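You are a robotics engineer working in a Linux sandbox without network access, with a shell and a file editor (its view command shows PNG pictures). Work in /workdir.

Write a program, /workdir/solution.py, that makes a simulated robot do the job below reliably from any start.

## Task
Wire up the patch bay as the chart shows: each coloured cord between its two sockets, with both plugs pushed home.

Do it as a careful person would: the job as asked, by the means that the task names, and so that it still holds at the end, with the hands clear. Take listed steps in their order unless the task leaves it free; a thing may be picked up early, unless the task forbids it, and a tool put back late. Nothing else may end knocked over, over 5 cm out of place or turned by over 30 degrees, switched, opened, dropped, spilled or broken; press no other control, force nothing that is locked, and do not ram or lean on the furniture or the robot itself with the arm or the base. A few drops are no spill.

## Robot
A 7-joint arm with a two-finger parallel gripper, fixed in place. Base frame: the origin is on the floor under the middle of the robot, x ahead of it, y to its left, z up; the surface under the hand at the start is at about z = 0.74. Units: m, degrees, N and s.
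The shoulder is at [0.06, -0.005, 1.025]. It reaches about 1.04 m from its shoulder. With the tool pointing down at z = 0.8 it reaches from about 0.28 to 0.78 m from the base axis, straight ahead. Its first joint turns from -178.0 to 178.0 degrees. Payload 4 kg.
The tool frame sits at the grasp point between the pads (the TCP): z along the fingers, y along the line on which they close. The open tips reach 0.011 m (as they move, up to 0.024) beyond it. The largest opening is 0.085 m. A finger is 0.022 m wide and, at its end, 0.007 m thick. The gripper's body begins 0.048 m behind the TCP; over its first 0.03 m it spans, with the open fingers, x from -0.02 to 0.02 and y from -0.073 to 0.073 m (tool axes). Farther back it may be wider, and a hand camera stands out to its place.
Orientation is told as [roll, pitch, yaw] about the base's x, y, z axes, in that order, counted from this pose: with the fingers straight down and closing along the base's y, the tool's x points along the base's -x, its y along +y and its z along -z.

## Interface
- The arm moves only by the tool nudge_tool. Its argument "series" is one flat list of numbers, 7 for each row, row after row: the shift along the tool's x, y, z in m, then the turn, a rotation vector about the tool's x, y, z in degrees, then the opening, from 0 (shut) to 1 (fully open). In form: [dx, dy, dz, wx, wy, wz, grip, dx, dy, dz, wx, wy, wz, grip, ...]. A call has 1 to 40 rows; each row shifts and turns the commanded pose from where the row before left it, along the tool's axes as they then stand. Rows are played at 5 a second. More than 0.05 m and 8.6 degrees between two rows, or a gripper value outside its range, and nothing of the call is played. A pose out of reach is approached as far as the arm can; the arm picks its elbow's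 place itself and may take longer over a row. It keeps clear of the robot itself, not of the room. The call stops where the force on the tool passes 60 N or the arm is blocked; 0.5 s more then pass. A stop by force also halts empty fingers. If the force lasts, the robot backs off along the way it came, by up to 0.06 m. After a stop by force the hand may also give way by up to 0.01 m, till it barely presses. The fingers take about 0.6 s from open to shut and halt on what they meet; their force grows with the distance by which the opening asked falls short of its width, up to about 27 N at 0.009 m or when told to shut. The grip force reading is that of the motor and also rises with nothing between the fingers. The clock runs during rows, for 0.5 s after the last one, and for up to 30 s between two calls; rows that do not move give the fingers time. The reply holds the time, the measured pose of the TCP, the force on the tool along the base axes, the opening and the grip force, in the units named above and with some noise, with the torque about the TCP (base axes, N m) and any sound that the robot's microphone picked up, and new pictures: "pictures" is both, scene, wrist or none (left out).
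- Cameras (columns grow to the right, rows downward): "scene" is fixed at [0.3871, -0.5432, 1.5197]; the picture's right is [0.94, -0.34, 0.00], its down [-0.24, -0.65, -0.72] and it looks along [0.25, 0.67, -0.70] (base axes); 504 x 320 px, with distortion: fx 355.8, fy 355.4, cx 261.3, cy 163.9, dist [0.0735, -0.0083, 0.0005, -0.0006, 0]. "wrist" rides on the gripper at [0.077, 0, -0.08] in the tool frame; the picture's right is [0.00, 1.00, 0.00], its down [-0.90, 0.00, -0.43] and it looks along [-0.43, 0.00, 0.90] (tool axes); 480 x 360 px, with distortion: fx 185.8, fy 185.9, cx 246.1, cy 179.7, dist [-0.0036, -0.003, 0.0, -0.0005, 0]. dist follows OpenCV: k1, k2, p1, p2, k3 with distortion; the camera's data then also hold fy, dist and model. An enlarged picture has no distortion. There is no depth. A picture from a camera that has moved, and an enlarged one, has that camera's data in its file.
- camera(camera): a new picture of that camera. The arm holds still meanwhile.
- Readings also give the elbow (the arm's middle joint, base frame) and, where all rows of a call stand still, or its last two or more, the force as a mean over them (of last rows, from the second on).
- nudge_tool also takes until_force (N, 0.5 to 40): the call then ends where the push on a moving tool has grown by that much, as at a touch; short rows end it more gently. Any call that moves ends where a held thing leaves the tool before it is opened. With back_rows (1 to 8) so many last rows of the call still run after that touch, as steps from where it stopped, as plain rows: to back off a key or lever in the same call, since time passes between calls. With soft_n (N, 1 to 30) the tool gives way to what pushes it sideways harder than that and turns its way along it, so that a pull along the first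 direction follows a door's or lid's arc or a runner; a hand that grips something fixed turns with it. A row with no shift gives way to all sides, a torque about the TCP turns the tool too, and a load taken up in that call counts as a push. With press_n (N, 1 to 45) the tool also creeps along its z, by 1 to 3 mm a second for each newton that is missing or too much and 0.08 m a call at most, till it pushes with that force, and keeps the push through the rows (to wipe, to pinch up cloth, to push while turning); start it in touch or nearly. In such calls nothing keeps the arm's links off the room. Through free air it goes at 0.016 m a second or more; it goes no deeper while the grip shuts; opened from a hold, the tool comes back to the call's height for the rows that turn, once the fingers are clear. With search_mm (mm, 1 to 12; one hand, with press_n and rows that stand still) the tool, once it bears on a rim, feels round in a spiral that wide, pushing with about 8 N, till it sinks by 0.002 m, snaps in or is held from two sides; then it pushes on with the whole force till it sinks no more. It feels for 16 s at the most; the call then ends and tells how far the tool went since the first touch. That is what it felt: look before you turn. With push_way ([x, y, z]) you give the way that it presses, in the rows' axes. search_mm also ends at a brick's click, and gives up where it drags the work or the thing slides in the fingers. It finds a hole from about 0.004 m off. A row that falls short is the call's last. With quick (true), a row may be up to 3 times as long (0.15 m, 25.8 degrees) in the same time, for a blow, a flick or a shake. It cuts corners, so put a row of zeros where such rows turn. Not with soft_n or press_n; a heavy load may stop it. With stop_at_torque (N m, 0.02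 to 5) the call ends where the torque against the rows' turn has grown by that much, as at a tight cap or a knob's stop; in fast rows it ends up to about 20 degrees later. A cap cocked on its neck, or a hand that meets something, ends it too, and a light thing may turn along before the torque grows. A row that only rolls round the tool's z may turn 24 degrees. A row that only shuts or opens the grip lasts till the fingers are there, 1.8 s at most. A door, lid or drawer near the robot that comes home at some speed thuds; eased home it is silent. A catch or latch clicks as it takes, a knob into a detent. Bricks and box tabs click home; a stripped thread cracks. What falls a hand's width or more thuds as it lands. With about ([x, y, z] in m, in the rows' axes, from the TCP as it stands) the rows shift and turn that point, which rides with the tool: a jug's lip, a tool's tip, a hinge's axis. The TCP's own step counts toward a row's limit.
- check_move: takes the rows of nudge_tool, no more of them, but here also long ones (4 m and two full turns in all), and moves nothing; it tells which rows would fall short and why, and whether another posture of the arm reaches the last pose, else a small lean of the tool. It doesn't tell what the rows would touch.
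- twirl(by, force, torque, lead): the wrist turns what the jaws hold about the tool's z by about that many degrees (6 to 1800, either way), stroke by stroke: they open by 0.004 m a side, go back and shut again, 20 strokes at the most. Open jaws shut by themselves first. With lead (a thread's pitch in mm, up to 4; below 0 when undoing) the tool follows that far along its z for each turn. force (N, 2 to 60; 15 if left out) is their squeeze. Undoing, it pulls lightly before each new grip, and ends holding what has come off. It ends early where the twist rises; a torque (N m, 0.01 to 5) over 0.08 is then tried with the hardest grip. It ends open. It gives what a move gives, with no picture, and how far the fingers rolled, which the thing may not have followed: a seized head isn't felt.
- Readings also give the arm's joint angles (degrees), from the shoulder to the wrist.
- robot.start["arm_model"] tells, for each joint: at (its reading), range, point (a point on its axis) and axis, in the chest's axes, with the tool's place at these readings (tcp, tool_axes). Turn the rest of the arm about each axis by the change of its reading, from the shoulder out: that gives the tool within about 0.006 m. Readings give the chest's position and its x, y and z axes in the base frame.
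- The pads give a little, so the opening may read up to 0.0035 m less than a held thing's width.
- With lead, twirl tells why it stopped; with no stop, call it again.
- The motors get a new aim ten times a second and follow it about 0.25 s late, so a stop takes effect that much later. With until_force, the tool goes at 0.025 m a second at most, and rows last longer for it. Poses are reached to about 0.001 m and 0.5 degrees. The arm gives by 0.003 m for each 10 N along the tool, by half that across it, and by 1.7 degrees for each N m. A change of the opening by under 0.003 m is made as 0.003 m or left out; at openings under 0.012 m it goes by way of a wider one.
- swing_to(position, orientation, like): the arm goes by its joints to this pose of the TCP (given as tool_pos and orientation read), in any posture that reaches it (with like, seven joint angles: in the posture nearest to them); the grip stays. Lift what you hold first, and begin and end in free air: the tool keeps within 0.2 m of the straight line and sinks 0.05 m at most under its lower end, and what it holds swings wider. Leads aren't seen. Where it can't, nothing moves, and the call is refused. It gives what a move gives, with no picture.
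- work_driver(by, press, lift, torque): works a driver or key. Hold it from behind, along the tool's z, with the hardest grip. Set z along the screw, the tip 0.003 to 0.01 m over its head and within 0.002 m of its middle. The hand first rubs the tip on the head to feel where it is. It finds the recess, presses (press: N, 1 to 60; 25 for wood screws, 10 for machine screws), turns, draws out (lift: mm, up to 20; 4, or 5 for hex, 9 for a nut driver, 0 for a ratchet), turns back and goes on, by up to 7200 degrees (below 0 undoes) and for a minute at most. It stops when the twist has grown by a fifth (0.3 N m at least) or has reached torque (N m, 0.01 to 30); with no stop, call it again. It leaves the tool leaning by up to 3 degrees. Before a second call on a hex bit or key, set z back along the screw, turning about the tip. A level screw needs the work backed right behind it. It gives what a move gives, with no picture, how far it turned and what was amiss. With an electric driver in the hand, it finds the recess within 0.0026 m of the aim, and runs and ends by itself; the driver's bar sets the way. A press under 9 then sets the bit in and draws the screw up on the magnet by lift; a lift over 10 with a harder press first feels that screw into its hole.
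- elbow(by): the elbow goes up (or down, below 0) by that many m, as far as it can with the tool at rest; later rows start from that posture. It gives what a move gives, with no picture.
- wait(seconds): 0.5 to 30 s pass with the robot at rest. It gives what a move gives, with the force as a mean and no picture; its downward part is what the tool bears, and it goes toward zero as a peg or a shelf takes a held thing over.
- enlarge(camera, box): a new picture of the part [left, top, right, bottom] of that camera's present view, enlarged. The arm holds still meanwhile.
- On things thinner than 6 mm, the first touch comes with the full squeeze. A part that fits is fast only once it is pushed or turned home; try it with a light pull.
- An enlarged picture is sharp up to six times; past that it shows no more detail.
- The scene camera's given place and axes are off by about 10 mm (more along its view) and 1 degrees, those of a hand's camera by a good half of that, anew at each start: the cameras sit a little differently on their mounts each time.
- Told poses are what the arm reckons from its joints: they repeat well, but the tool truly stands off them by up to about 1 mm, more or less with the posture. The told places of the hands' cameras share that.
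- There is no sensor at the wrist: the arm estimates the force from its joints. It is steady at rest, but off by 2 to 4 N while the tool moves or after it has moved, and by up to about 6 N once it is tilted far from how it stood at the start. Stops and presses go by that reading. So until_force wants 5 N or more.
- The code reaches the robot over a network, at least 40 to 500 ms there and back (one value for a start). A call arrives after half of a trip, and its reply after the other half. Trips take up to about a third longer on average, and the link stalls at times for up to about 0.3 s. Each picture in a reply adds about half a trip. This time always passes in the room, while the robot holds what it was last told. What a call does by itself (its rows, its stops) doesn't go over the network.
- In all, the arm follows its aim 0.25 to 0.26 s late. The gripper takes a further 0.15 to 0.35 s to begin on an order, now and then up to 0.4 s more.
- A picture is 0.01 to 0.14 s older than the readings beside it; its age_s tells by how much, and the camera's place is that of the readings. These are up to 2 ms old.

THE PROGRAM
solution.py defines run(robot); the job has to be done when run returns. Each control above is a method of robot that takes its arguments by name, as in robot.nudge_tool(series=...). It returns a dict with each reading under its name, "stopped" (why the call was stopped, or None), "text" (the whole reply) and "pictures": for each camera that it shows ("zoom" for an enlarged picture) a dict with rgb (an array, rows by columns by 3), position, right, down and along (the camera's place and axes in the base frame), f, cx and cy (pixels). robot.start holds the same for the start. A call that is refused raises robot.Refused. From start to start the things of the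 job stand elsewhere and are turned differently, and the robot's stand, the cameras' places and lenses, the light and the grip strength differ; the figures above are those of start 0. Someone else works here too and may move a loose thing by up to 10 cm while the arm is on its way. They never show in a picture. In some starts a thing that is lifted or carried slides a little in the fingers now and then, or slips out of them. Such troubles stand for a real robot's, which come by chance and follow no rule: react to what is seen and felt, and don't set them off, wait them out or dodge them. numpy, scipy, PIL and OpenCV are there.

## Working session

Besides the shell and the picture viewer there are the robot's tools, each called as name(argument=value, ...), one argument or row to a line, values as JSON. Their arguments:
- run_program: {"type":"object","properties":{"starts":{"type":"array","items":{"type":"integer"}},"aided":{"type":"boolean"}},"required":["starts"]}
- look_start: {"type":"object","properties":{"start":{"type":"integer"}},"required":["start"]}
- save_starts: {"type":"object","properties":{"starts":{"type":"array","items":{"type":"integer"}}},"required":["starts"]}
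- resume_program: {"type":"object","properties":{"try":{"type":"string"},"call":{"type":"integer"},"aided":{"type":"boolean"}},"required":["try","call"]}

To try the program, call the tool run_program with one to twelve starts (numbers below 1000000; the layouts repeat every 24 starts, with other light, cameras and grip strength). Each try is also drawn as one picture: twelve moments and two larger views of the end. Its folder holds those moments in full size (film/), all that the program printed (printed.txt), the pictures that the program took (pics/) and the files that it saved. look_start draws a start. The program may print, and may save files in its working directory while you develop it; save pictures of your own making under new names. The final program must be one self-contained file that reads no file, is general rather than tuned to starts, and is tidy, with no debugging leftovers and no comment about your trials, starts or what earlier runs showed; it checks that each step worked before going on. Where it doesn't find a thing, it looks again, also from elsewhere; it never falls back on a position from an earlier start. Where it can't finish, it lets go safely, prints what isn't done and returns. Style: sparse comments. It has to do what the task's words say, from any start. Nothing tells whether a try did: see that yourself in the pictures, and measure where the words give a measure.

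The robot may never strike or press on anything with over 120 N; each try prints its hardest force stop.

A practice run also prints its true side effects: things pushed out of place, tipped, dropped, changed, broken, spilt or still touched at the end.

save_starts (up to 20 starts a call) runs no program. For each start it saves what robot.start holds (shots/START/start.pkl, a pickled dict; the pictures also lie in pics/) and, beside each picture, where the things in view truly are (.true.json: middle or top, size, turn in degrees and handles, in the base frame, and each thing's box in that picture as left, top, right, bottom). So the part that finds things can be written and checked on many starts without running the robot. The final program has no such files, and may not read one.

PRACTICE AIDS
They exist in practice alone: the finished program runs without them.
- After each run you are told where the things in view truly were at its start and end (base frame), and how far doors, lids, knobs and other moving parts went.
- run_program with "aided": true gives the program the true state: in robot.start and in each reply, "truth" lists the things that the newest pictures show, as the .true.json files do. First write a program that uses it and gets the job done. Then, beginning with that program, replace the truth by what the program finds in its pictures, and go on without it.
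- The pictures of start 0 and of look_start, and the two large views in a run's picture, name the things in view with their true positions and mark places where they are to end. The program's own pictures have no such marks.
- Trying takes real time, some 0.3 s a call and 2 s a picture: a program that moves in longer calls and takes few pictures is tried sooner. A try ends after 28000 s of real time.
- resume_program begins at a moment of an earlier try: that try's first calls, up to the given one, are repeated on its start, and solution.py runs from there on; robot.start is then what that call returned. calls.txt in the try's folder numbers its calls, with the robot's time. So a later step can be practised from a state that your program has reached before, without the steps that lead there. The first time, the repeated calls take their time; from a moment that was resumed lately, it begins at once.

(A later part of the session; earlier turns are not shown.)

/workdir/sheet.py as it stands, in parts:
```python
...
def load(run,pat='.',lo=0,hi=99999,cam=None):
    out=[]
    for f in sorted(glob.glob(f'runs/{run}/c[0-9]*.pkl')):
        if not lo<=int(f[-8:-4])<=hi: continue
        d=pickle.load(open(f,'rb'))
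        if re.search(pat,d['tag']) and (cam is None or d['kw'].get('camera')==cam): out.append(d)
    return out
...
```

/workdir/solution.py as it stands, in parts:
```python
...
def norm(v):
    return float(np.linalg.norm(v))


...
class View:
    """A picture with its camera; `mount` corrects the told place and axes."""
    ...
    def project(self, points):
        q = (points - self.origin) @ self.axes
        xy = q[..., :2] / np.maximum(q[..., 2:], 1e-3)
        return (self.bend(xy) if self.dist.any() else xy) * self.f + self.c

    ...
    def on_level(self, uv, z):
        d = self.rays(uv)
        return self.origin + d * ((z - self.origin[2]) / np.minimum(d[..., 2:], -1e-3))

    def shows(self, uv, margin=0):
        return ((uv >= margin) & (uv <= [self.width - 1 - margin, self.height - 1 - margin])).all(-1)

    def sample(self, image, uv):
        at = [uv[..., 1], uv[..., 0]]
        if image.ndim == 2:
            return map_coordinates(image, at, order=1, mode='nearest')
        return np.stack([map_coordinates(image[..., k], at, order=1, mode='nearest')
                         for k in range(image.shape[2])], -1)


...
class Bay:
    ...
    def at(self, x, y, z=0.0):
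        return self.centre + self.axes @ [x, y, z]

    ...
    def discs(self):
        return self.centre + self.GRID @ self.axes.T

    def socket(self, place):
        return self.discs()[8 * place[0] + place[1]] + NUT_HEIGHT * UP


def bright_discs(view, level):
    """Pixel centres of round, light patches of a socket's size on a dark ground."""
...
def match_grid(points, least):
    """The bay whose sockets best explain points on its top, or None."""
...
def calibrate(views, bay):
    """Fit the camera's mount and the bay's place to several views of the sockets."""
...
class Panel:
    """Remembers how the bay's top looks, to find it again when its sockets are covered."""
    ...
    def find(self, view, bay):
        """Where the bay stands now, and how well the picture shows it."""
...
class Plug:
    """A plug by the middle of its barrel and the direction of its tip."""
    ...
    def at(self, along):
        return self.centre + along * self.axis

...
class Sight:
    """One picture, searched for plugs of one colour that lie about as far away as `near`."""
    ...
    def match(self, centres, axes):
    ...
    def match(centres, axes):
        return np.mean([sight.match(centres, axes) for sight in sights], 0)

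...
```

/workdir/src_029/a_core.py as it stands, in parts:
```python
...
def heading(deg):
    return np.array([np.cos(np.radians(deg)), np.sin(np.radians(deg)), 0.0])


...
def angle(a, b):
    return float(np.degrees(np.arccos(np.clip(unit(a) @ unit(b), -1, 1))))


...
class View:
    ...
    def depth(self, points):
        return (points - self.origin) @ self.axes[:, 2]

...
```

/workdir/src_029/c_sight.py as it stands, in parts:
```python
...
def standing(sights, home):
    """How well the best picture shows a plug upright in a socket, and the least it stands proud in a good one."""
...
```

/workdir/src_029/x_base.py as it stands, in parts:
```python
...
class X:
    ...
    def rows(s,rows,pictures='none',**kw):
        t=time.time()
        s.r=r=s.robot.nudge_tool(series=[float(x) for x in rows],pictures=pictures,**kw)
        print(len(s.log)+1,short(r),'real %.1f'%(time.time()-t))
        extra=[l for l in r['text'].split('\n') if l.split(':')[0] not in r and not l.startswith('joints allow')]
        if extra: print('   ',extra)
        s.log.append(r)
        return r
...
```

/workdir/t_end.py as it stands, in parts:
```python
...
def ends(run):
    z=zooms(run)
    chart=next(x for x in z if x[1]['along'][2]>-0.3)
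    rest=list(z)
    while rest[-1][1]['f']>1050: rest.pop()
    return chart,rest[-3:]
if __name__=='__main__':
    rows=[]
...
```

View /workdir/v/b.png

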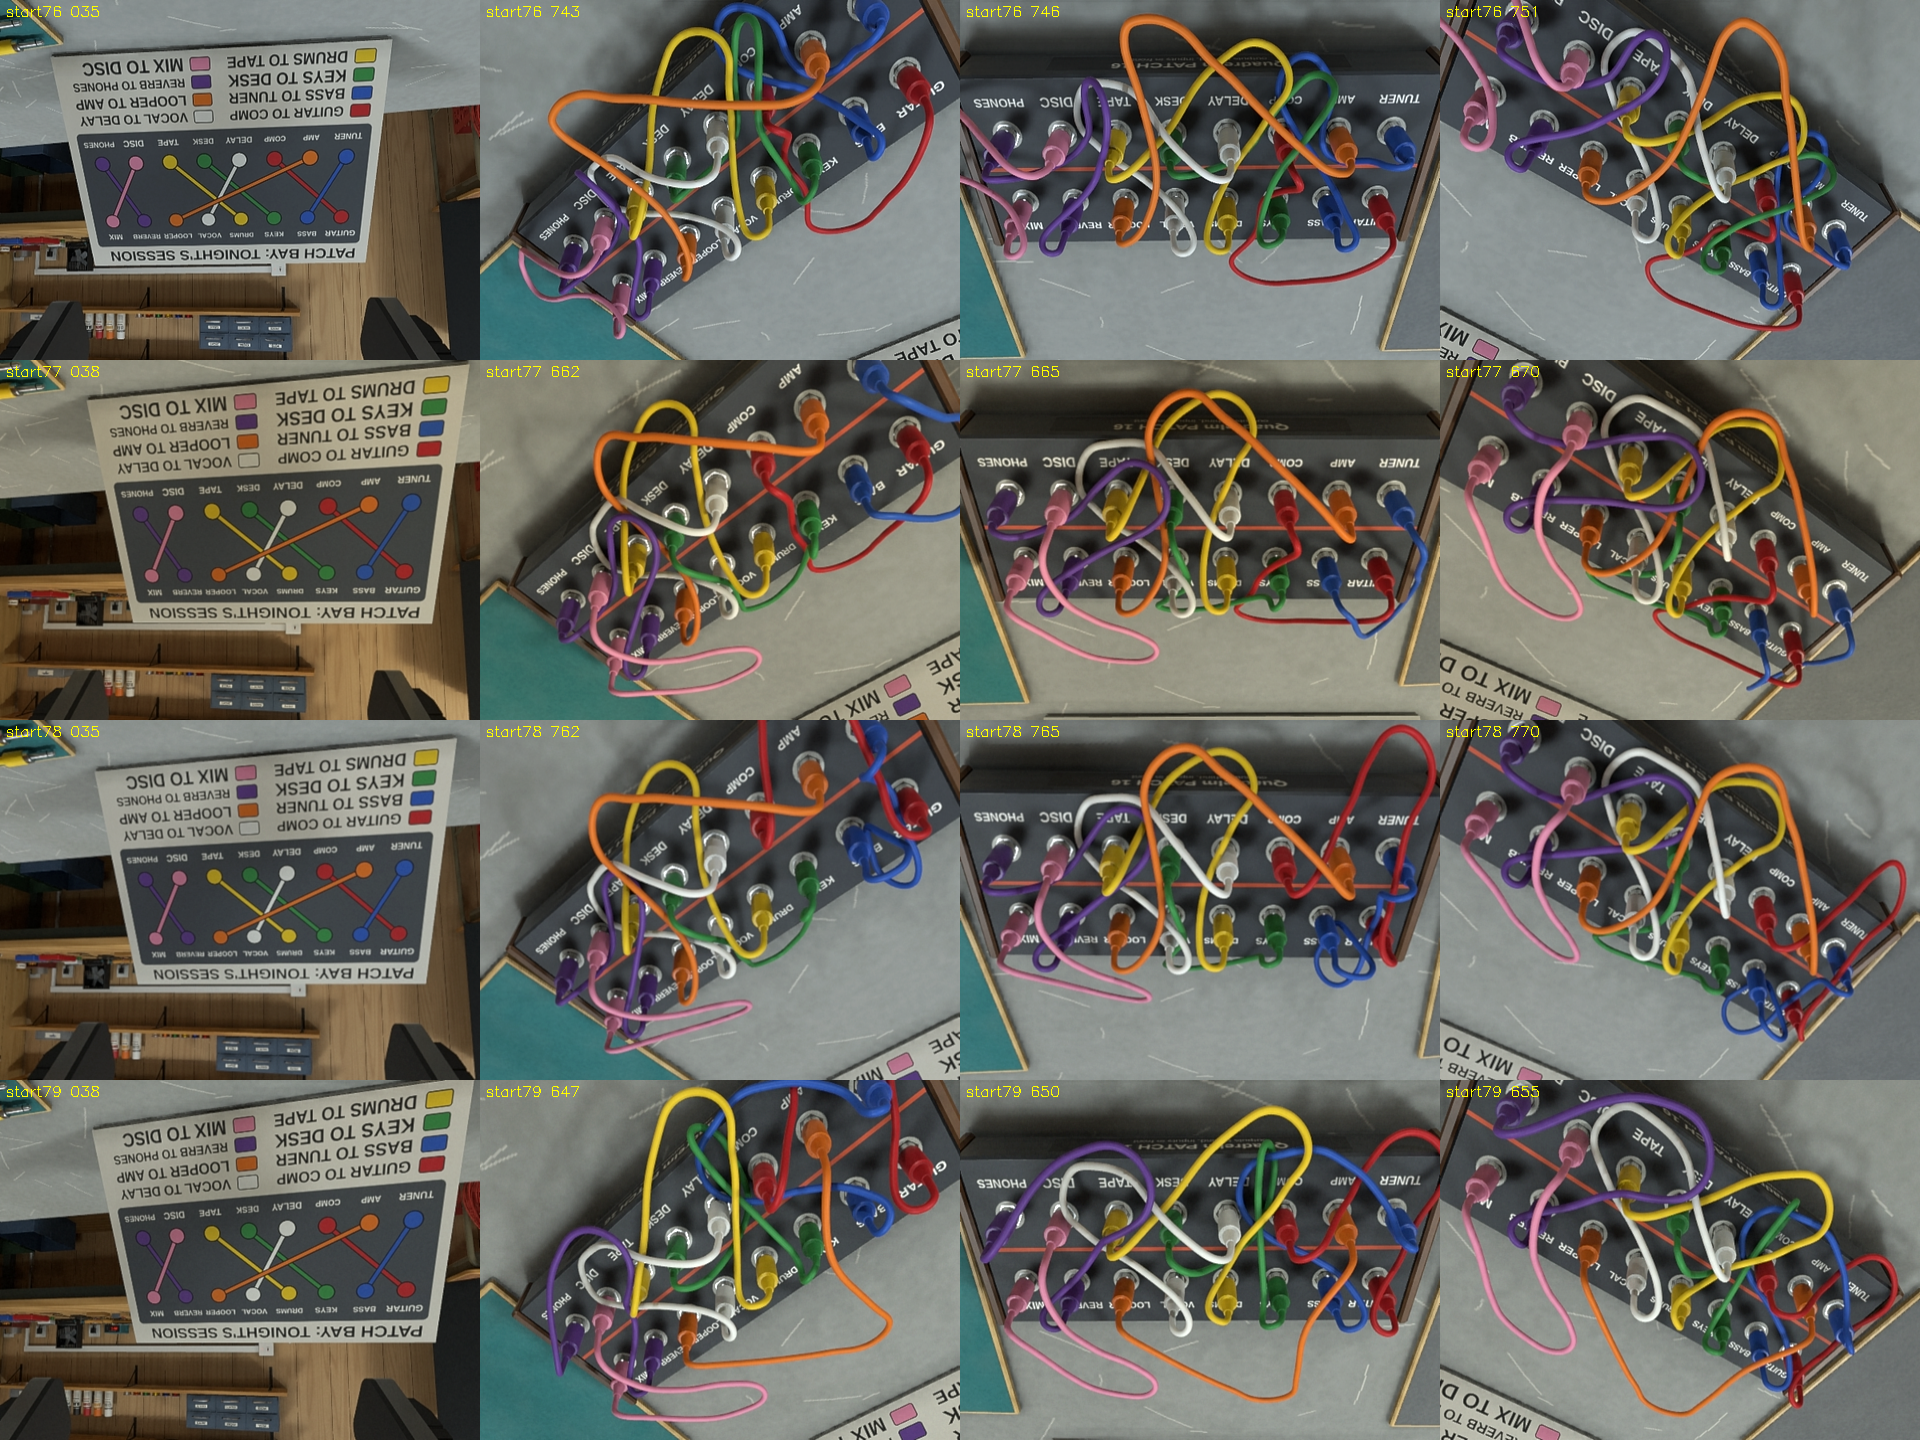

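View /workdir/v/a.png

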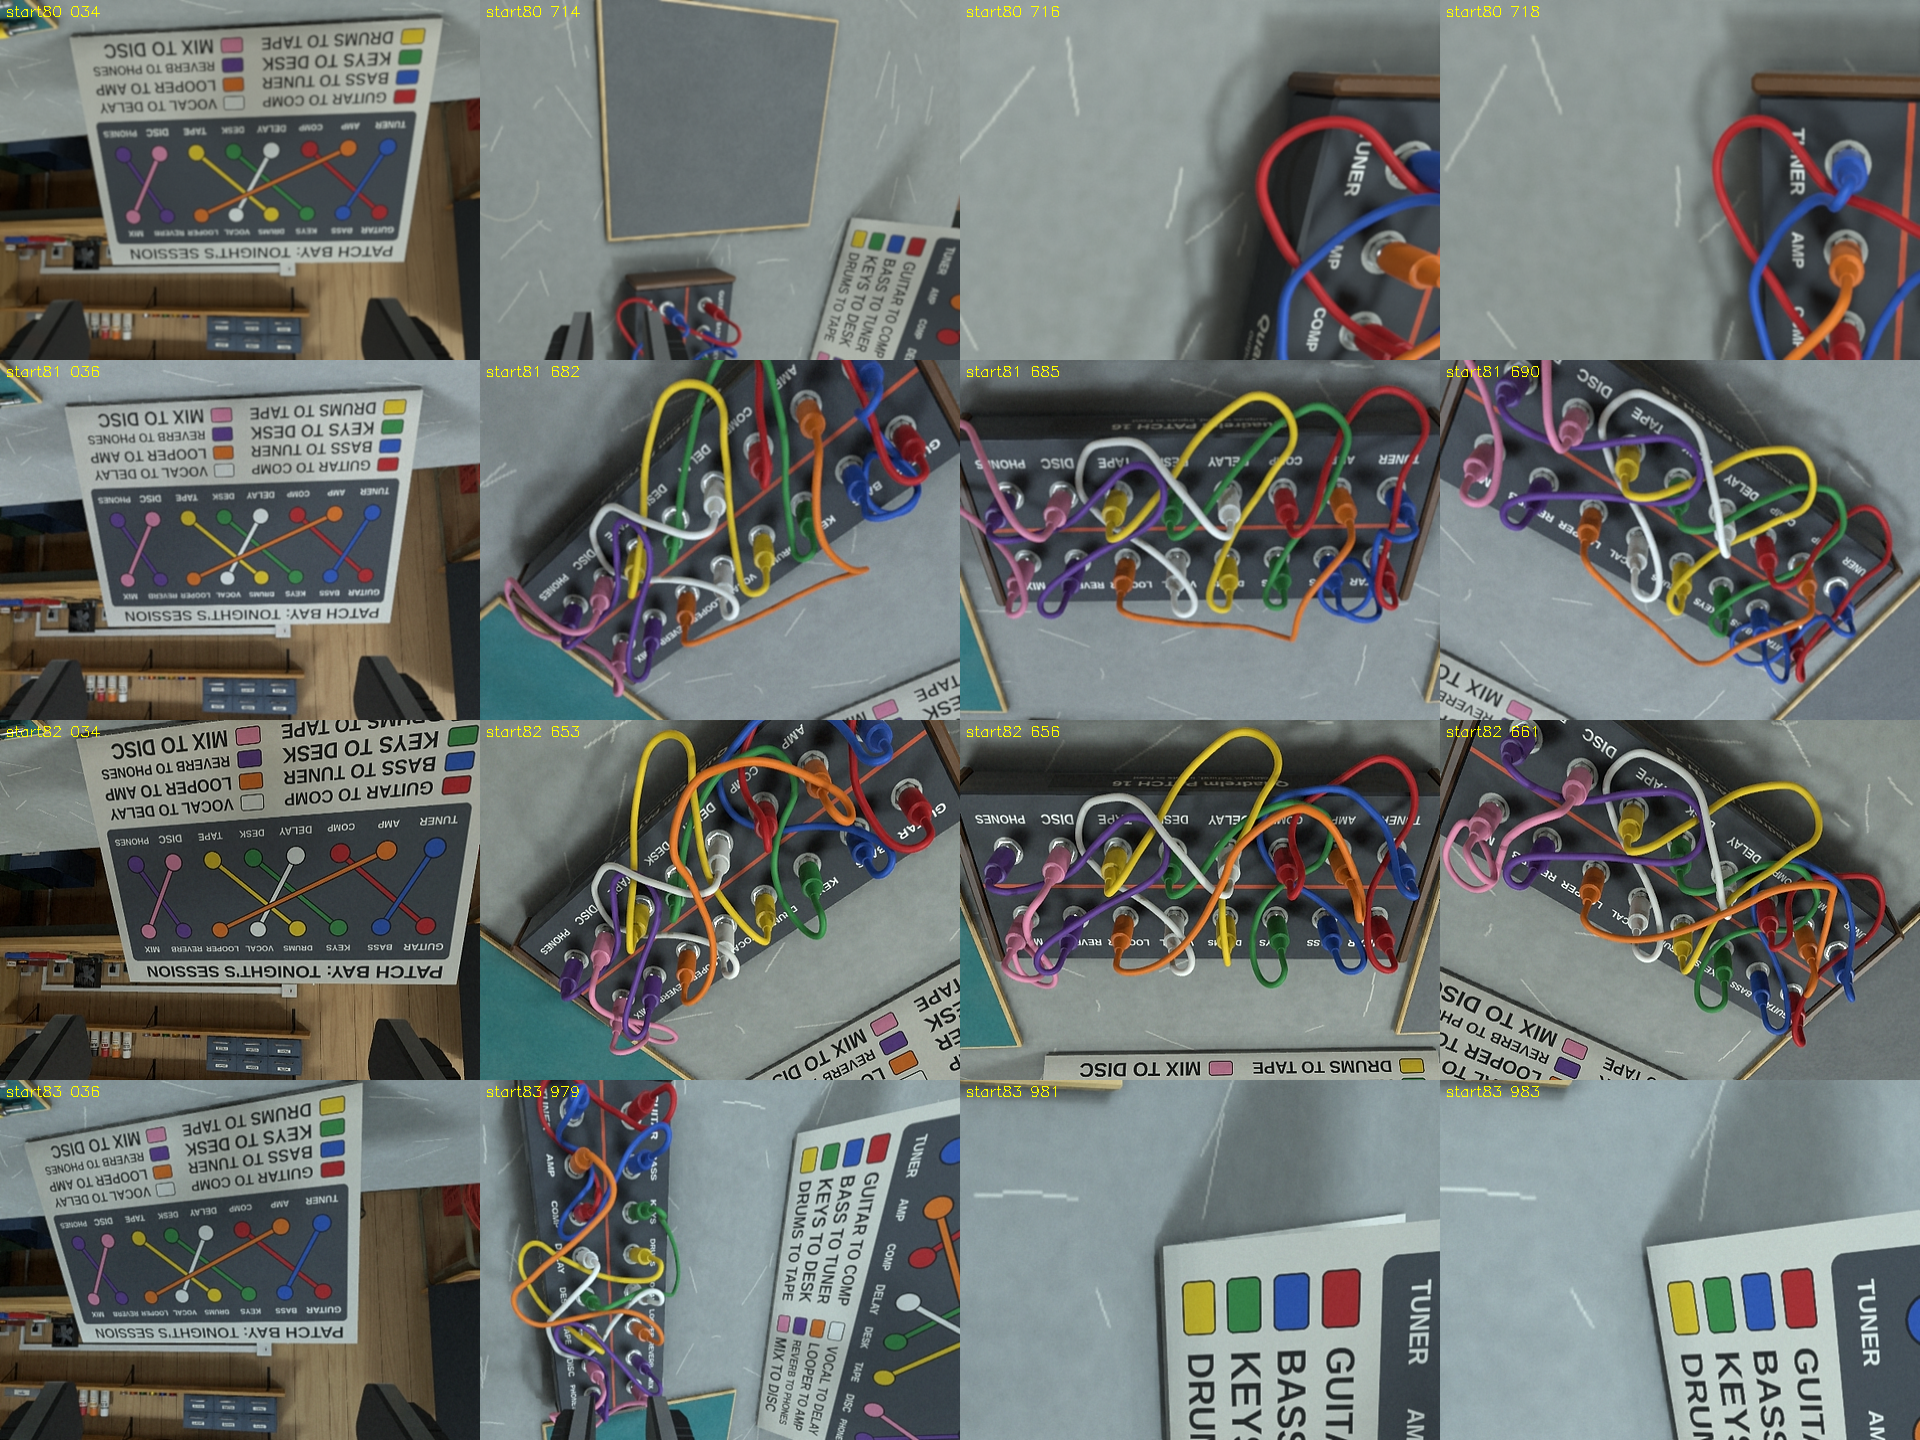

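```bash
cd /workdir; cat > t_end2.py <<'E'
import sys,glob,json,cv2,numpy as np
import solution as S
from multiprocessing import Pool
ORDER=[['blue','orange','red','white','green','yellow','pink','purple'],['red','blue','green','yellow','white','orange','purple','pink']]
def pics(run):
    out=[]
    for f in sorted(glob.glob(f'runs/{run}/pics/*.json'),key=lambda f:int(f.split('/')[-1].split('_')[0])):
        if 'scene' not in f: out.append((f[:-5]+'.png',json.load(open(f))))
    return out
def view(x,mount=np.zeros(6)):
    return S.View({**x[1],'rgb':cv2.imread(x[0])[:,:,::-1]},mount)
def work(run):
    P=pics(run)
    k=next(i for i,x in enumerate(P) if x[1]['along'][2]>-0.3)
    cal=[view(x) for x in P[k-10:k]]
    bay=None
    for v in cal[::-1]:
        d=S.bright_discs(v,0.785); bay=bay or S.match_grid(v.on_level(d,0.785),12)
    mount,bay,good,miss=S.calibrate(cal,bay)
    panel=S.Panel(cal[:6],bay)
    table=np.array([bay.at(x,y,-0.045) for x in np.arange(-0.2,-0.09,0.01) for y in np.arange(-0.15,0.15,0.01)])
    grey=np.median(np.concatenate([v.sample(v.rgb.astype(float),uv[v.shows(uv)]) for v in cal[:2] for uv in [v.project(table)]]),0)
    idx=[i for i in range(k,len(P)-5) if all('wrist' in P[i+2*j][0] and 'zoom' in P[i+2*j+1][0] and 430<P[i+2*j+1][1]['f']<620 for j in range(3))]
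    i=idx[-1]
    sc,now=panel.find(view(P[i+2],mount),bay)
    moved=np.linalg.norm(now.discs()-bay.discs(),axis=1).max()
    if moved>0.0015: bay=now
    vs=[view(P[i+2*j+1],mount) for j in range(3)]
    out=[]
    for r in (0,1):
        for c,col in enumerate(ORDER[r]):
            home=S.Plug(bay.socket((r,c))+S.TO_COLLAR*S.UP,-S.UP)
            lifts=np.arange(-0.004,0.0225,0.0005)
            shifts=np.array([[x,y,0] for x in (-0.001,0,0.001) for y in (-0.001,0,0.001)])
            cs=home.centre+lifts[:,None,None]*S.UP+shifts
            sc_=np.array([S.Sight(v,grey,col,home.centre).match(cs,np.broadcast_to(home.axis,cs.shape)).max(1) for v in vs])
            own=sc_[sc_.max(1).argmax()]
            out.append((col,r,own.max(),lifts[own>=0.9*own.max()].mean()*1000))
    return run,moved,out,[P[i+2*j+1][0] for j in range(3)]
if __name__=='__main__':
    res=Pool(4).map(work,sys.argv[1:])
    for run,moved,out,fs in res:
        f=lambda cols:' '.join('%s%d %.1f(%.2f)'%(c[:2],r,p,s) for c,r,s,p in out if c in cols)
        ref=[p for c,r,s,p in out if c in('red','green','orange','purple') and s>0.6]
        print(run[4:],'bay moved %.0f mm'%(moved*1000),'| listed: %.1f..%.1f |'%(min(ref),max(ref)),f(('blue','yellow','pink')))
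    json.dump({r[0]:r[3] for r in res},open('v/ends.json','w'))
E
python3 t_end2.py $(for s in $(seq 72 83); do echo 029_start$s; done); rm -rf __pycache__
python3 - <<'E'
import json,cv2,numpy as np
e=json.load(open('/workdir/v/ends.json')); rows=[]
for r in ('029_start80','029_start83'):
    row=[]
    for f in e[r]:
        im=cv2.resize(cv2.imread('/workdir/'+f),(600,450)); g=np.clip(150/np.percentile(im,85),1,2); im=np.uint8(np.clip(im*g,0,255))
        cv2.putText(im,r[4:]+' '+f.split('/')[-1][:-9],(5,16),0,0.5,(0,255,255),1); row.append(im)
    rows.append(np.hstack(row))
cv2.imwrite('/workdir/v/a.png',np.vstack(rows))
E
```

```text
start72 bay moved 2 mm | listed: -0.0..9.8 | bl0 0.8(0.77) ye0 -0.7(0.65) pi0 -0.5(0.79) bl1 0.7(0.69) ye1 0.0(0.75) pi1 -1.0(0.74)
start73 bay moved 2 mm | listed: -0.8..5.2 | bl0 3.3(0.71) ye0 0.2(0.72) pi0 -0.7(0.75) bl1 4.0(0.66) ye1 1.7(0.77) pi1 0.2(0.76)
start74 bay moved 0 mm | listed: -0.0..15.0 | bl0 8.8(0.60) ye0 0.8(0.73) pi0 1.5(0.74) bl1 1.7(0.75) ye1 0.5(0.76) pi1 0.2(0.81)
start75 bay moved 0 mm | listed: 0.0..0.8 | bl0 15.3(0.57) ye0 1.3(0.66) pi0 0.2(0.79) bl1 1.2(0.75) ye1 0.8(0.78) pi1 0.5(0.73)
start76 bay moved 1 mm | listed: -0.5..2.2 | bl0 0.2(0.72) ye0 7.8(0.72) pi0 -0.5(0.81) bl1 -0.2(0.82) ye1 1.2(0.78) pi1 1.8(0.75)
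start77 bay moved 0 mm | listed: -0.3..1.7 | bl0 1.7(0.79) ye0 1.3(0.68) pi0 0.0(0.80) bl1 1.5(0.81) ye1 0.2(0.78) pi1 0.2(0.80)
start78 bay moved 5 mm | listed: -0.5..1.5 | bl0 -1.0(0.49) ye0 -0.2(0.64) pi0 1.0(0.77) bl1 -0.2(0.65) ye1 -0.2(0.76) pi1 0.0(0.78)
start79 bay moved 0 mm | listed: -0.3..16.8 | bl0 0.8(0.80) ye0 0.5(0.50) pi0 8.5(0.80) bl1 -0.2(0.62) ye1 0.5(0.76) pi1 -0.2(0.77)
start80 bay moved 1 mm | listed: -0.2..1.8 | bl0 10.2(0.53) ye0 1.5(0.69) pi0 0.5(0.81) bl1 1.0(0.79) ye1 0.0(0.77) pi1 0.5(0.59)
start81 bay moved 1 mm | listed: 0.2..2.0 | bl0 14.3(0.41) ye0 1.3(0.72) pi0 -0.2(0.80) bl1 1.2(0.70) ye1 0.2(0.77) pi1 0.5(0.63)
start82 bay moved 1 mm | listed: -0.2..1.5 | bl0 11.0(0.66) ye0 -0.5(0.66) pi0 -0.2(0.80) bl1 0.5(0.81) ye1 -0.2(0.77) pi1 -0.7(0.68)
start83 bay moved 1 mm | listed: 0.0..2.8 | bl0 1.0(0.62) ye0 1.0(0.64) pi0 0.2(0.77) bl1 0.5(0.82) ye1 1.3(0.79) pi1 0.5(0.64)
```

View /workdir/v/a.png

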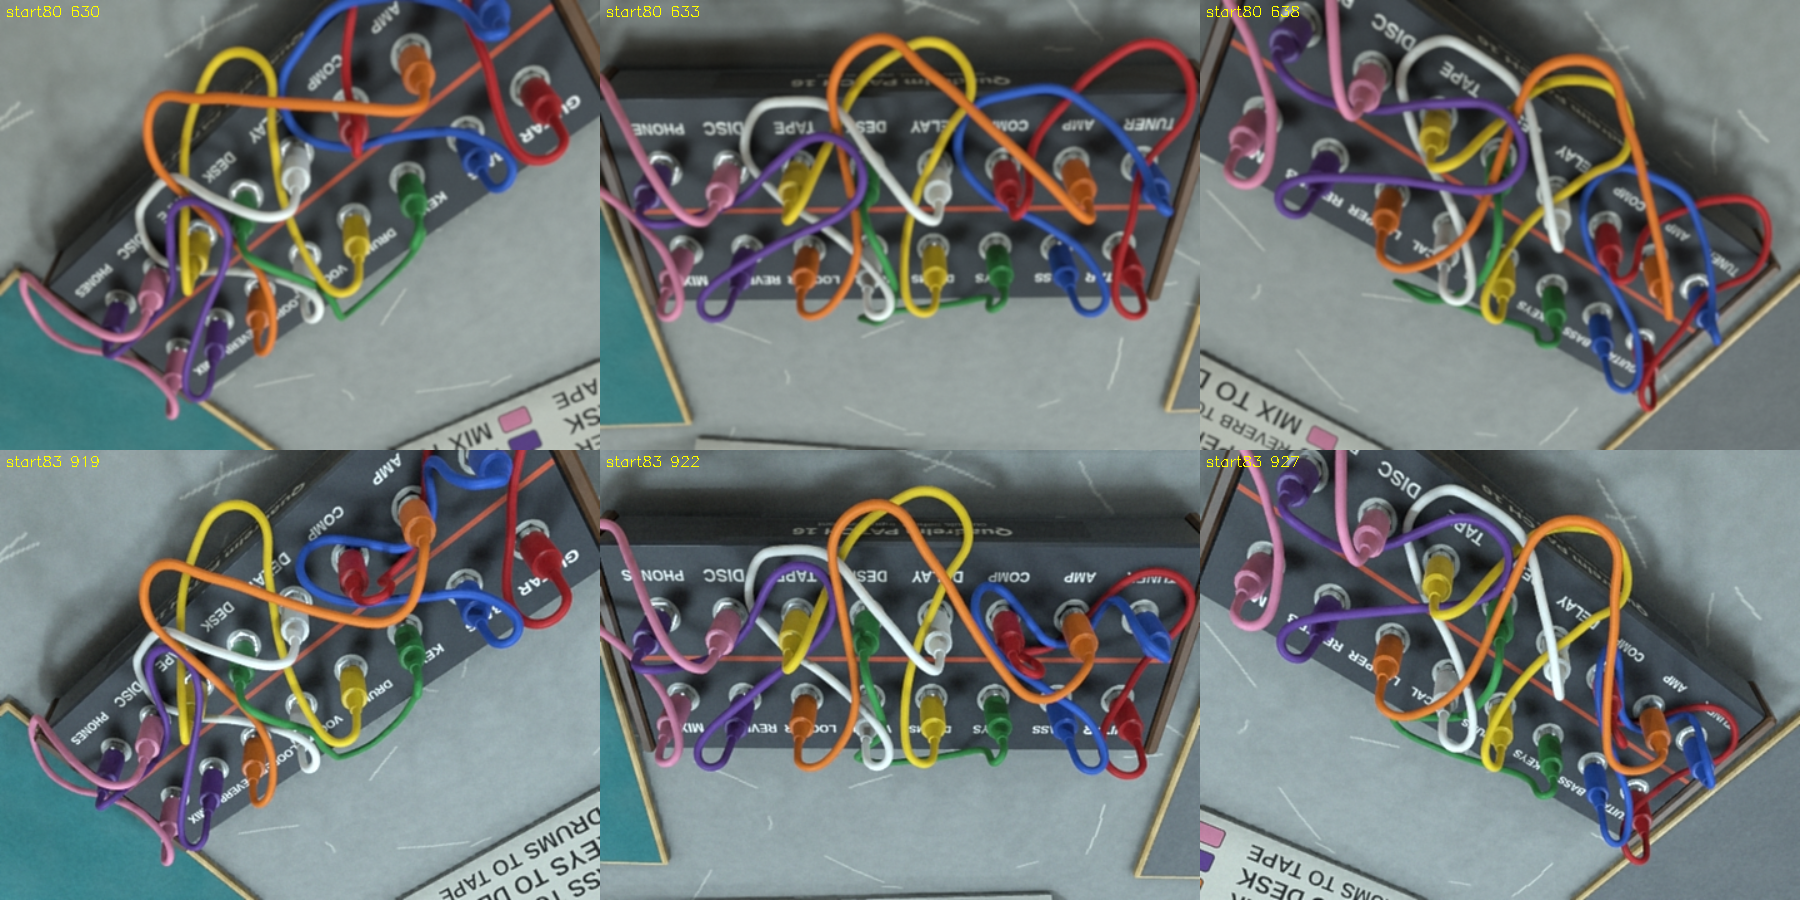

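```bash
cd /workdir; cat > t_end3.py <<'E'
from t_end2 import *
def setup(run):
    P=pics(run)
    k=next(i for i,x in enumerate(P) if x[1]['along'][2]>-0.3)
    cal=[view(x) for x in P[k-10:k]]
    bay=None
    for v in cal[::-1]:
        d=S.bright_discs(v,0.785); bay=bay or S.match_grid(v.on_level(d,0.785),12)
    mount,bay,good,miss=S.calibrate(cal,bay)
    table=np.array([bay.at(x,y,-0.045) for x in np.arange(-0.2,-0.09,0.01) for y in np.arange(-0.15,0.15,0.01)])
    grey=np.median(np.concatenate([v.sample(v.rgb.astype(float),uv[v.shows(uv)]) for v in cal[:2] for uv in [v.project(table)]]),0)
    first=json.load(open('v/ends.json'))[run][0]
    i=[x[0] for x in P].index(first)
    now=S.Panel(cal[:6],bay).find(view(P[i+1],mount),bay)[1]
    if np.linalg.norm(now.discs()-bay.discs(),axis=1).max()>0.0015: bay=now
    return bay,grey,[view(x,mount) for x in P[i:] if 'zoom' in x[0]]
def one(a):
    run,r,c=a; bay,grey,vs=setup(run); col=ORDER[r][c]
    home=S.Plug(bay.socket((r,c))+S.TO_COLLAR*S.UP,-S.UP); out=[]
    for v in vs:
        uv=v.project(np.array([home.at(-0.014),home.at(0.02)]))
        if not v.shows(uv,4).all() or S.angle(home.centre-v.origin,-S.UP)<22 or v.f[0]<400: continue
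        s,p=S.standing([S.Sight(v,grey,col,home.centre)],home)
        h=0.03*v.f[0]/v.depth(home.centre); u=v.project(home.at(0.004))
        im=cv2.resize(cv2.getRectSubPix(v.rgb,(int(2*h),int(2*h)),tuple(map(float,u))),(230,230),interpolation=cv2.INTER_CUBIC)[:,:,::-1]
        im=np.uint8(np.clip(im*1.5,0,255)); cv2.putText(im,'%s %s%d %.1f (%.2f)'%(run[9:],col[:2],r,p*1000,s),(3,14),0,0.45,(0,255,255),1)
        out.append((s,p,im))
    out.sort(key=lambda o:-o[0])
    return a,out[:4]
if __name__=='__main__':
    jobs=[('029_start%d'%s,r,c) for s,r,c in ((73,0,0),(73,1,1),(74,0,0),(75,0,0),(76,0,5),(78,0,0),(79,0,6),(79,0,5),(81,0,0),(82,0,0))]
    rows=[]
    for a,out in Pool(4).map(one,jobs):
        print(a,[(round(s,2),round(p*1000,1)) for s,p,_ in out])
        rows.append(np.hstack([o[2] for o in out]+[np.zeros((230,230,3),np.uint8)]*(4-len(out))))
    cv2.imwrite('v/a.png',np.hstack([np.vstack(rows[:5]),np.vstack(rows[5:])]))
E
python3 t_end3.py; rm -rf __pycache__
```

```text
('029_start73', 0, 0) [(0.71, 3.5), (0.69, 1.5)]
('029_start73', 1, 1) [(0.66, 4.0), (0.54, 1.5), (0.45, 21.0)]
('029_start74', 0, 0) [(0.78, 0.5), (0.78, 1.0), (0.71, 2.0), (0.64, 6.0)]
('029_start75', 0, 0) [(0.77, 1.0), (0.75, 1.5), (0.72, 1.5), (0.57, 15.5)]
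('029_start76', 0, 5) [(0.72, 12.5), (0.72, 7.5), (0.55, 1.5), (0.54, 1.5)]
('029_start78', 0, 0) [(0.49, -0.5), (0.4, 1.0)]
('029_start79', 0, 6) [(0.8, 8.5), (0.74, 6.5), (0.66, 4.5), (0.61, 6.5)]
('029_start79', 0, 5) [(0.68, 0.5), (0.59, 1.0), (0.52, 1.0), (0.48, 1.5)]
('029_start81', 0, 0) [(0.4, 1.5), (0.36, 4.0)]
('029_start82', 0, 0) [(0.66, 11.0), (0.66, 3.0)]
```

View /workdir/v/a.png

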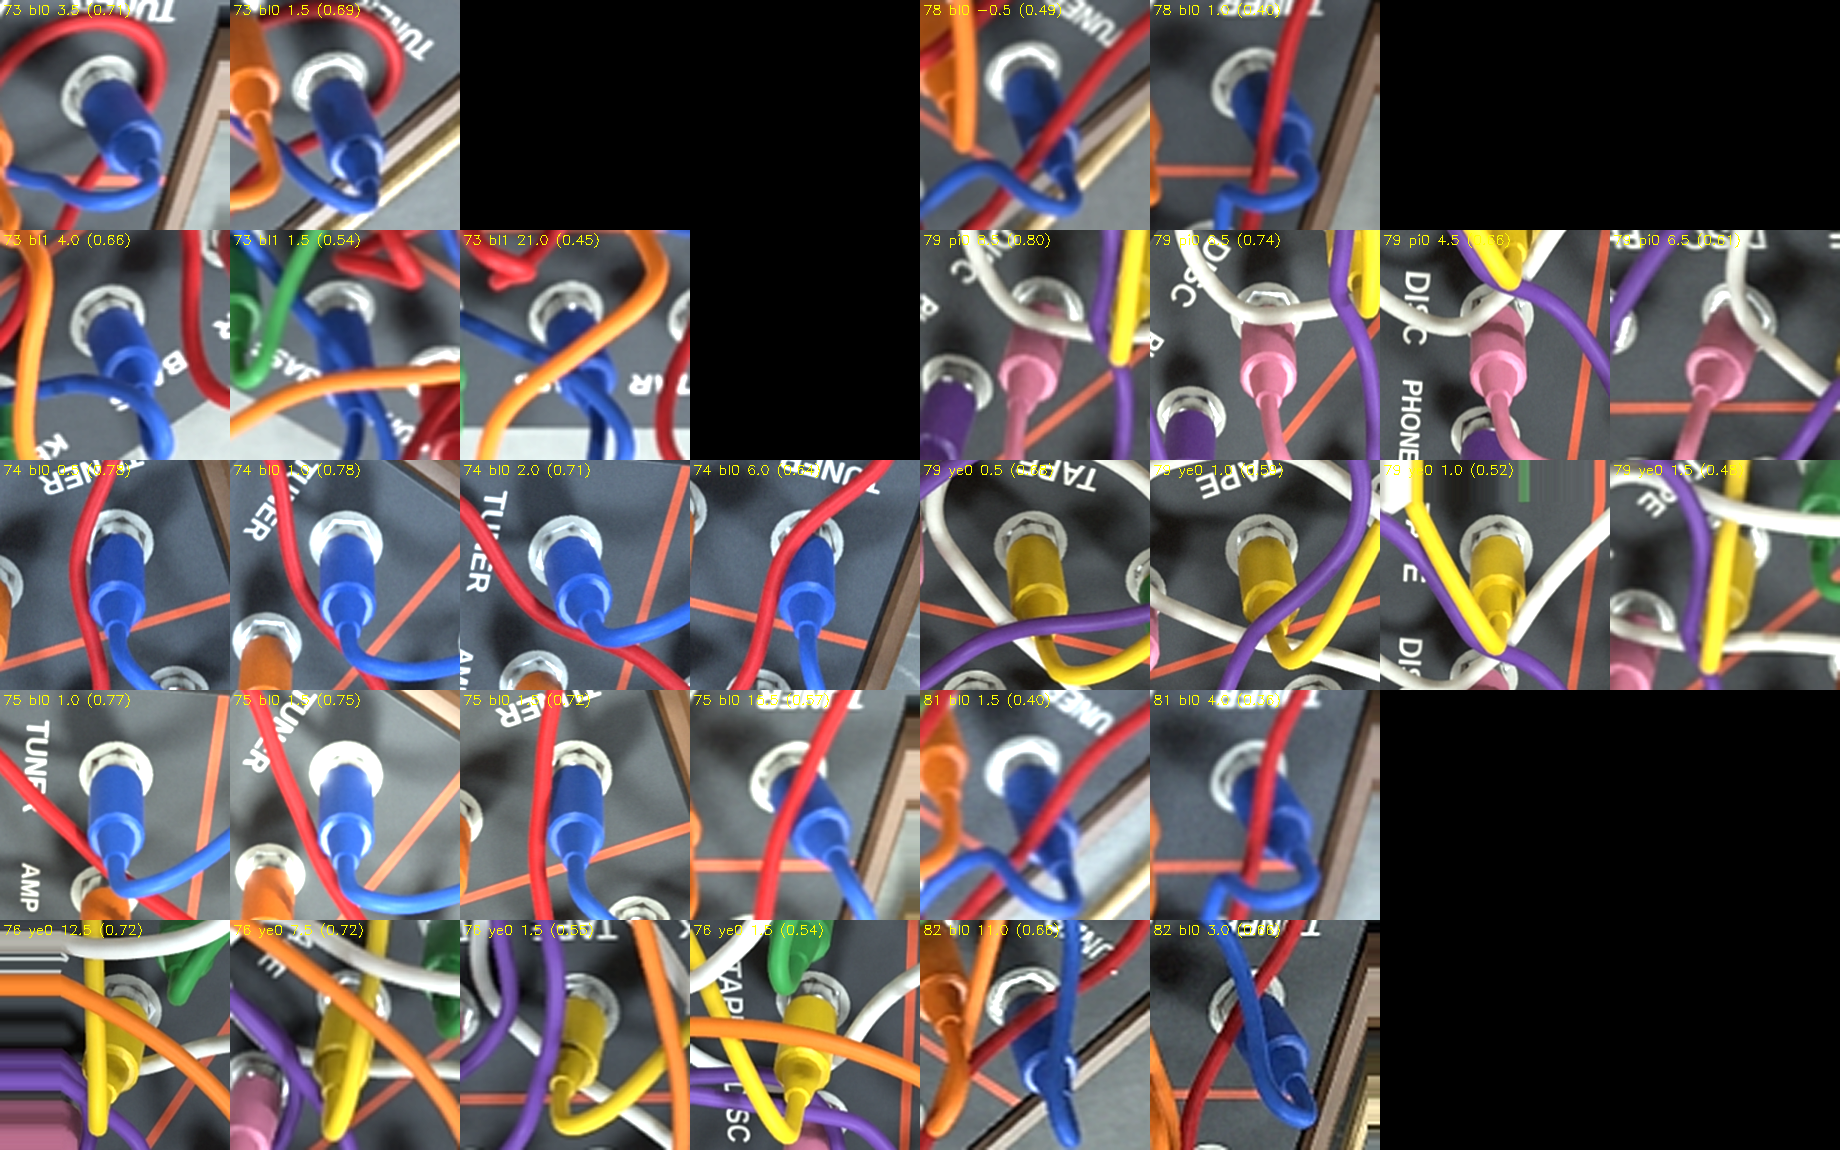

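```bash
cd /workdir; cat > t_end4.py <<'E'
from t_end3 import *
def one(a):
    run,r,c=a; bay,grey,vs=setup(run); col=ORDER[r][c]
    home=S.Plug(bay.socket((r,c))+S.TO_COLLAR*S.UP,-S.UP); out=[]
    for v in vs:
        uv=v.project(np.array([home.at(-0.014),home.at(0.02)]))
        if not v.shows(uv,4).all() or S.angle(home.centre-v.origin,-S.UP)<22 or v.f[0]<400: continue
        h=int(0.024*v.f[0]/v.depth(home.centre)); u=v.project(home.at(0.002)); k=380/(2*h)
        im=cv2.resize(cv2.getRectSubPix(v.rgb,(2*h,2*h),tuple(map(float,u))),(380,380),interpolation=cv2.INTER_CUBIC)[:,:,::-1]
        im=np.uint8(np.clip(im*1.5,0,255))
        for along in (-S.BARREL_END,S.BARREL_END):
            for p in v.project(np.array([home.at(along)+S.BARREL*S.heading(t) for t in range(0,360,20)])):
                cv2.circle(im,tuple(int(round(x)) for x in (p-u)*k+189.5),1,(0,255,0),-1)
        cv2.putText(im,'%s %s%d'%(run[9:],col,r),(3,14),0,0.5,(0,255,255),1)
        out.append((v.f[0],im))
    out.sort(key=lambda o:-o[0])
    return [o[1] for o in out]
if __name__=='__main__':
    R=Pool(4).map(one,[('029_start79',0,6),('029_start82',0,0),('029_start82',0,1),('029_start79',0,7)])
    t=R[0][:4]+R[3][:1]+R[1][:2]+R[2][:3]; t+=[np.zeros_like(t[0])]*(10-len(t))
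    cv2.imwrite('v/a.png',np.vstack([np.hstack(t[:5]),np.hstack(t[5:])]))
E
python3 t_end4.py; rm -rf __pycache__
```

```text
(no output)
```

View /workdir/v/a.png

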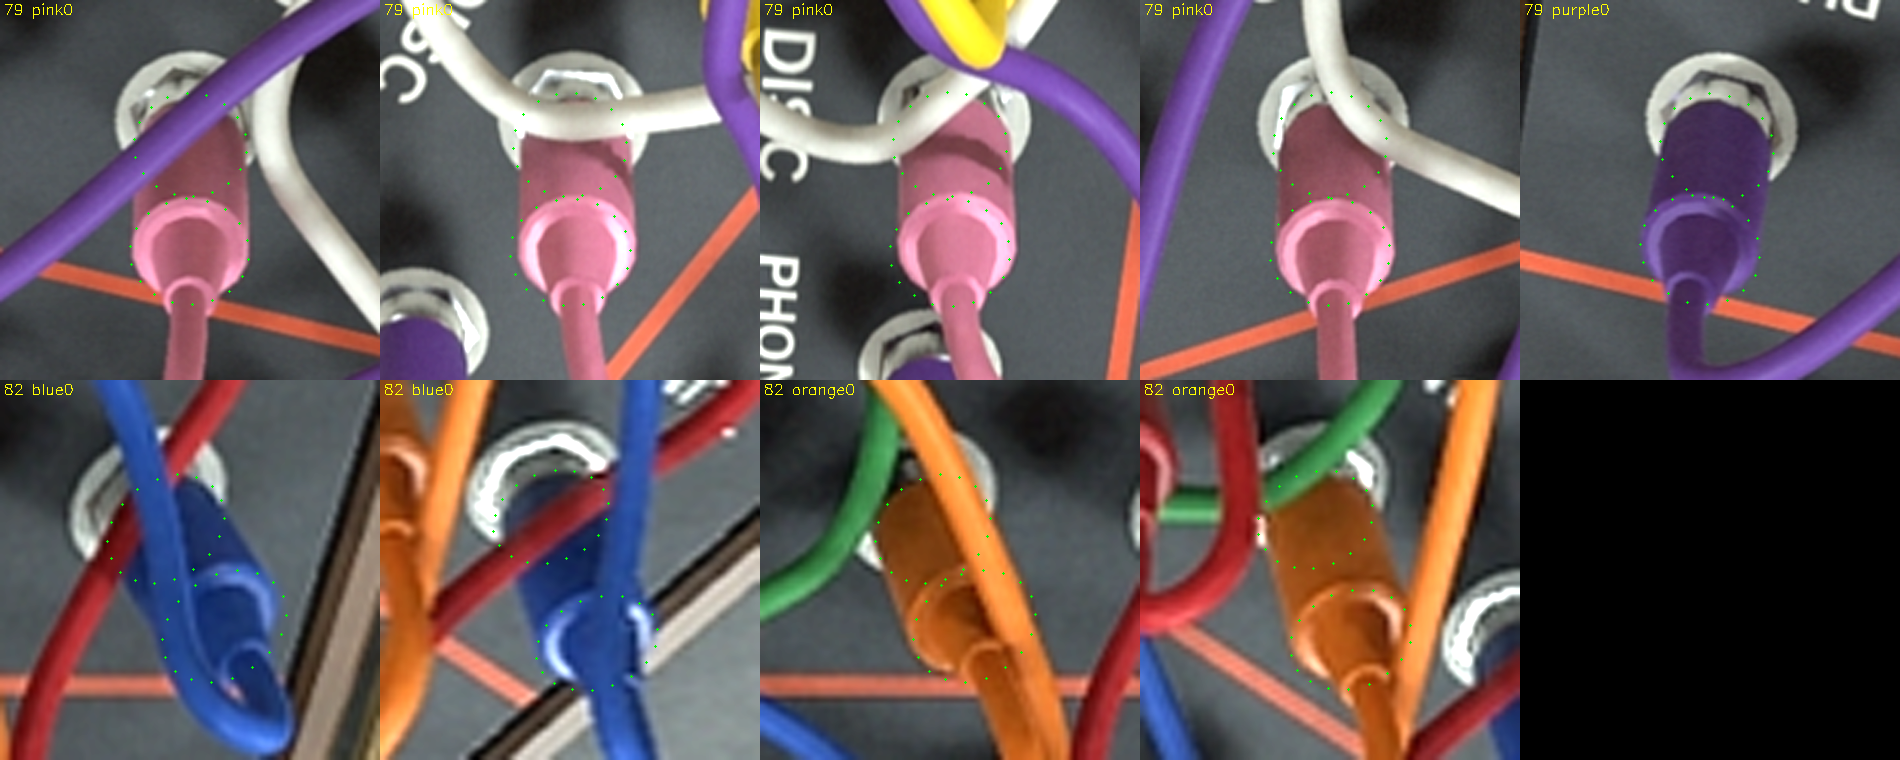

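```bash
cd /workdir; cat runs/029_start83/printed.txt; grep -vE "(nudge_tool|camera|enlarge|swing_to)$" runs/029_start{72,81,83}/calls.txt | head; python3 - <<'E'
from t_end2 import *
P=[x for x in pics('029_start83') if 'zoom' in x[0]]
k=next(i for i,x in enumerate(P) if x[1]['along'][2]>-0.3)
t=[]
for f,j in P[k+4:k+52]:
    im=cv2.resize(cv2.imread(f),(238,178)); im=np.uint8(np.clip(im*1.3,0,255)); cv2.putText(im,f.split('/')[-1][:-9],(3,14),0,0.5,(0,255,255),1); t.append(im)
cv2.imwrite('v/a.png',np.vstack([np.hstack(t[i:i+8]) for i in range(0,48,8)]))
E
rm -rf __pycache__
```

```text
red cord: the plug slipped out of the fingers
red cord: the fingers closed to 0.0032 m
red cord: the fingers closed to 0.0032 m
red cord: the fingers closed to 0.0032 m
red cord: the fingers closed to 0.0032 m
purple cord: the plug slipped out of the fingers
All cords are wired.
```

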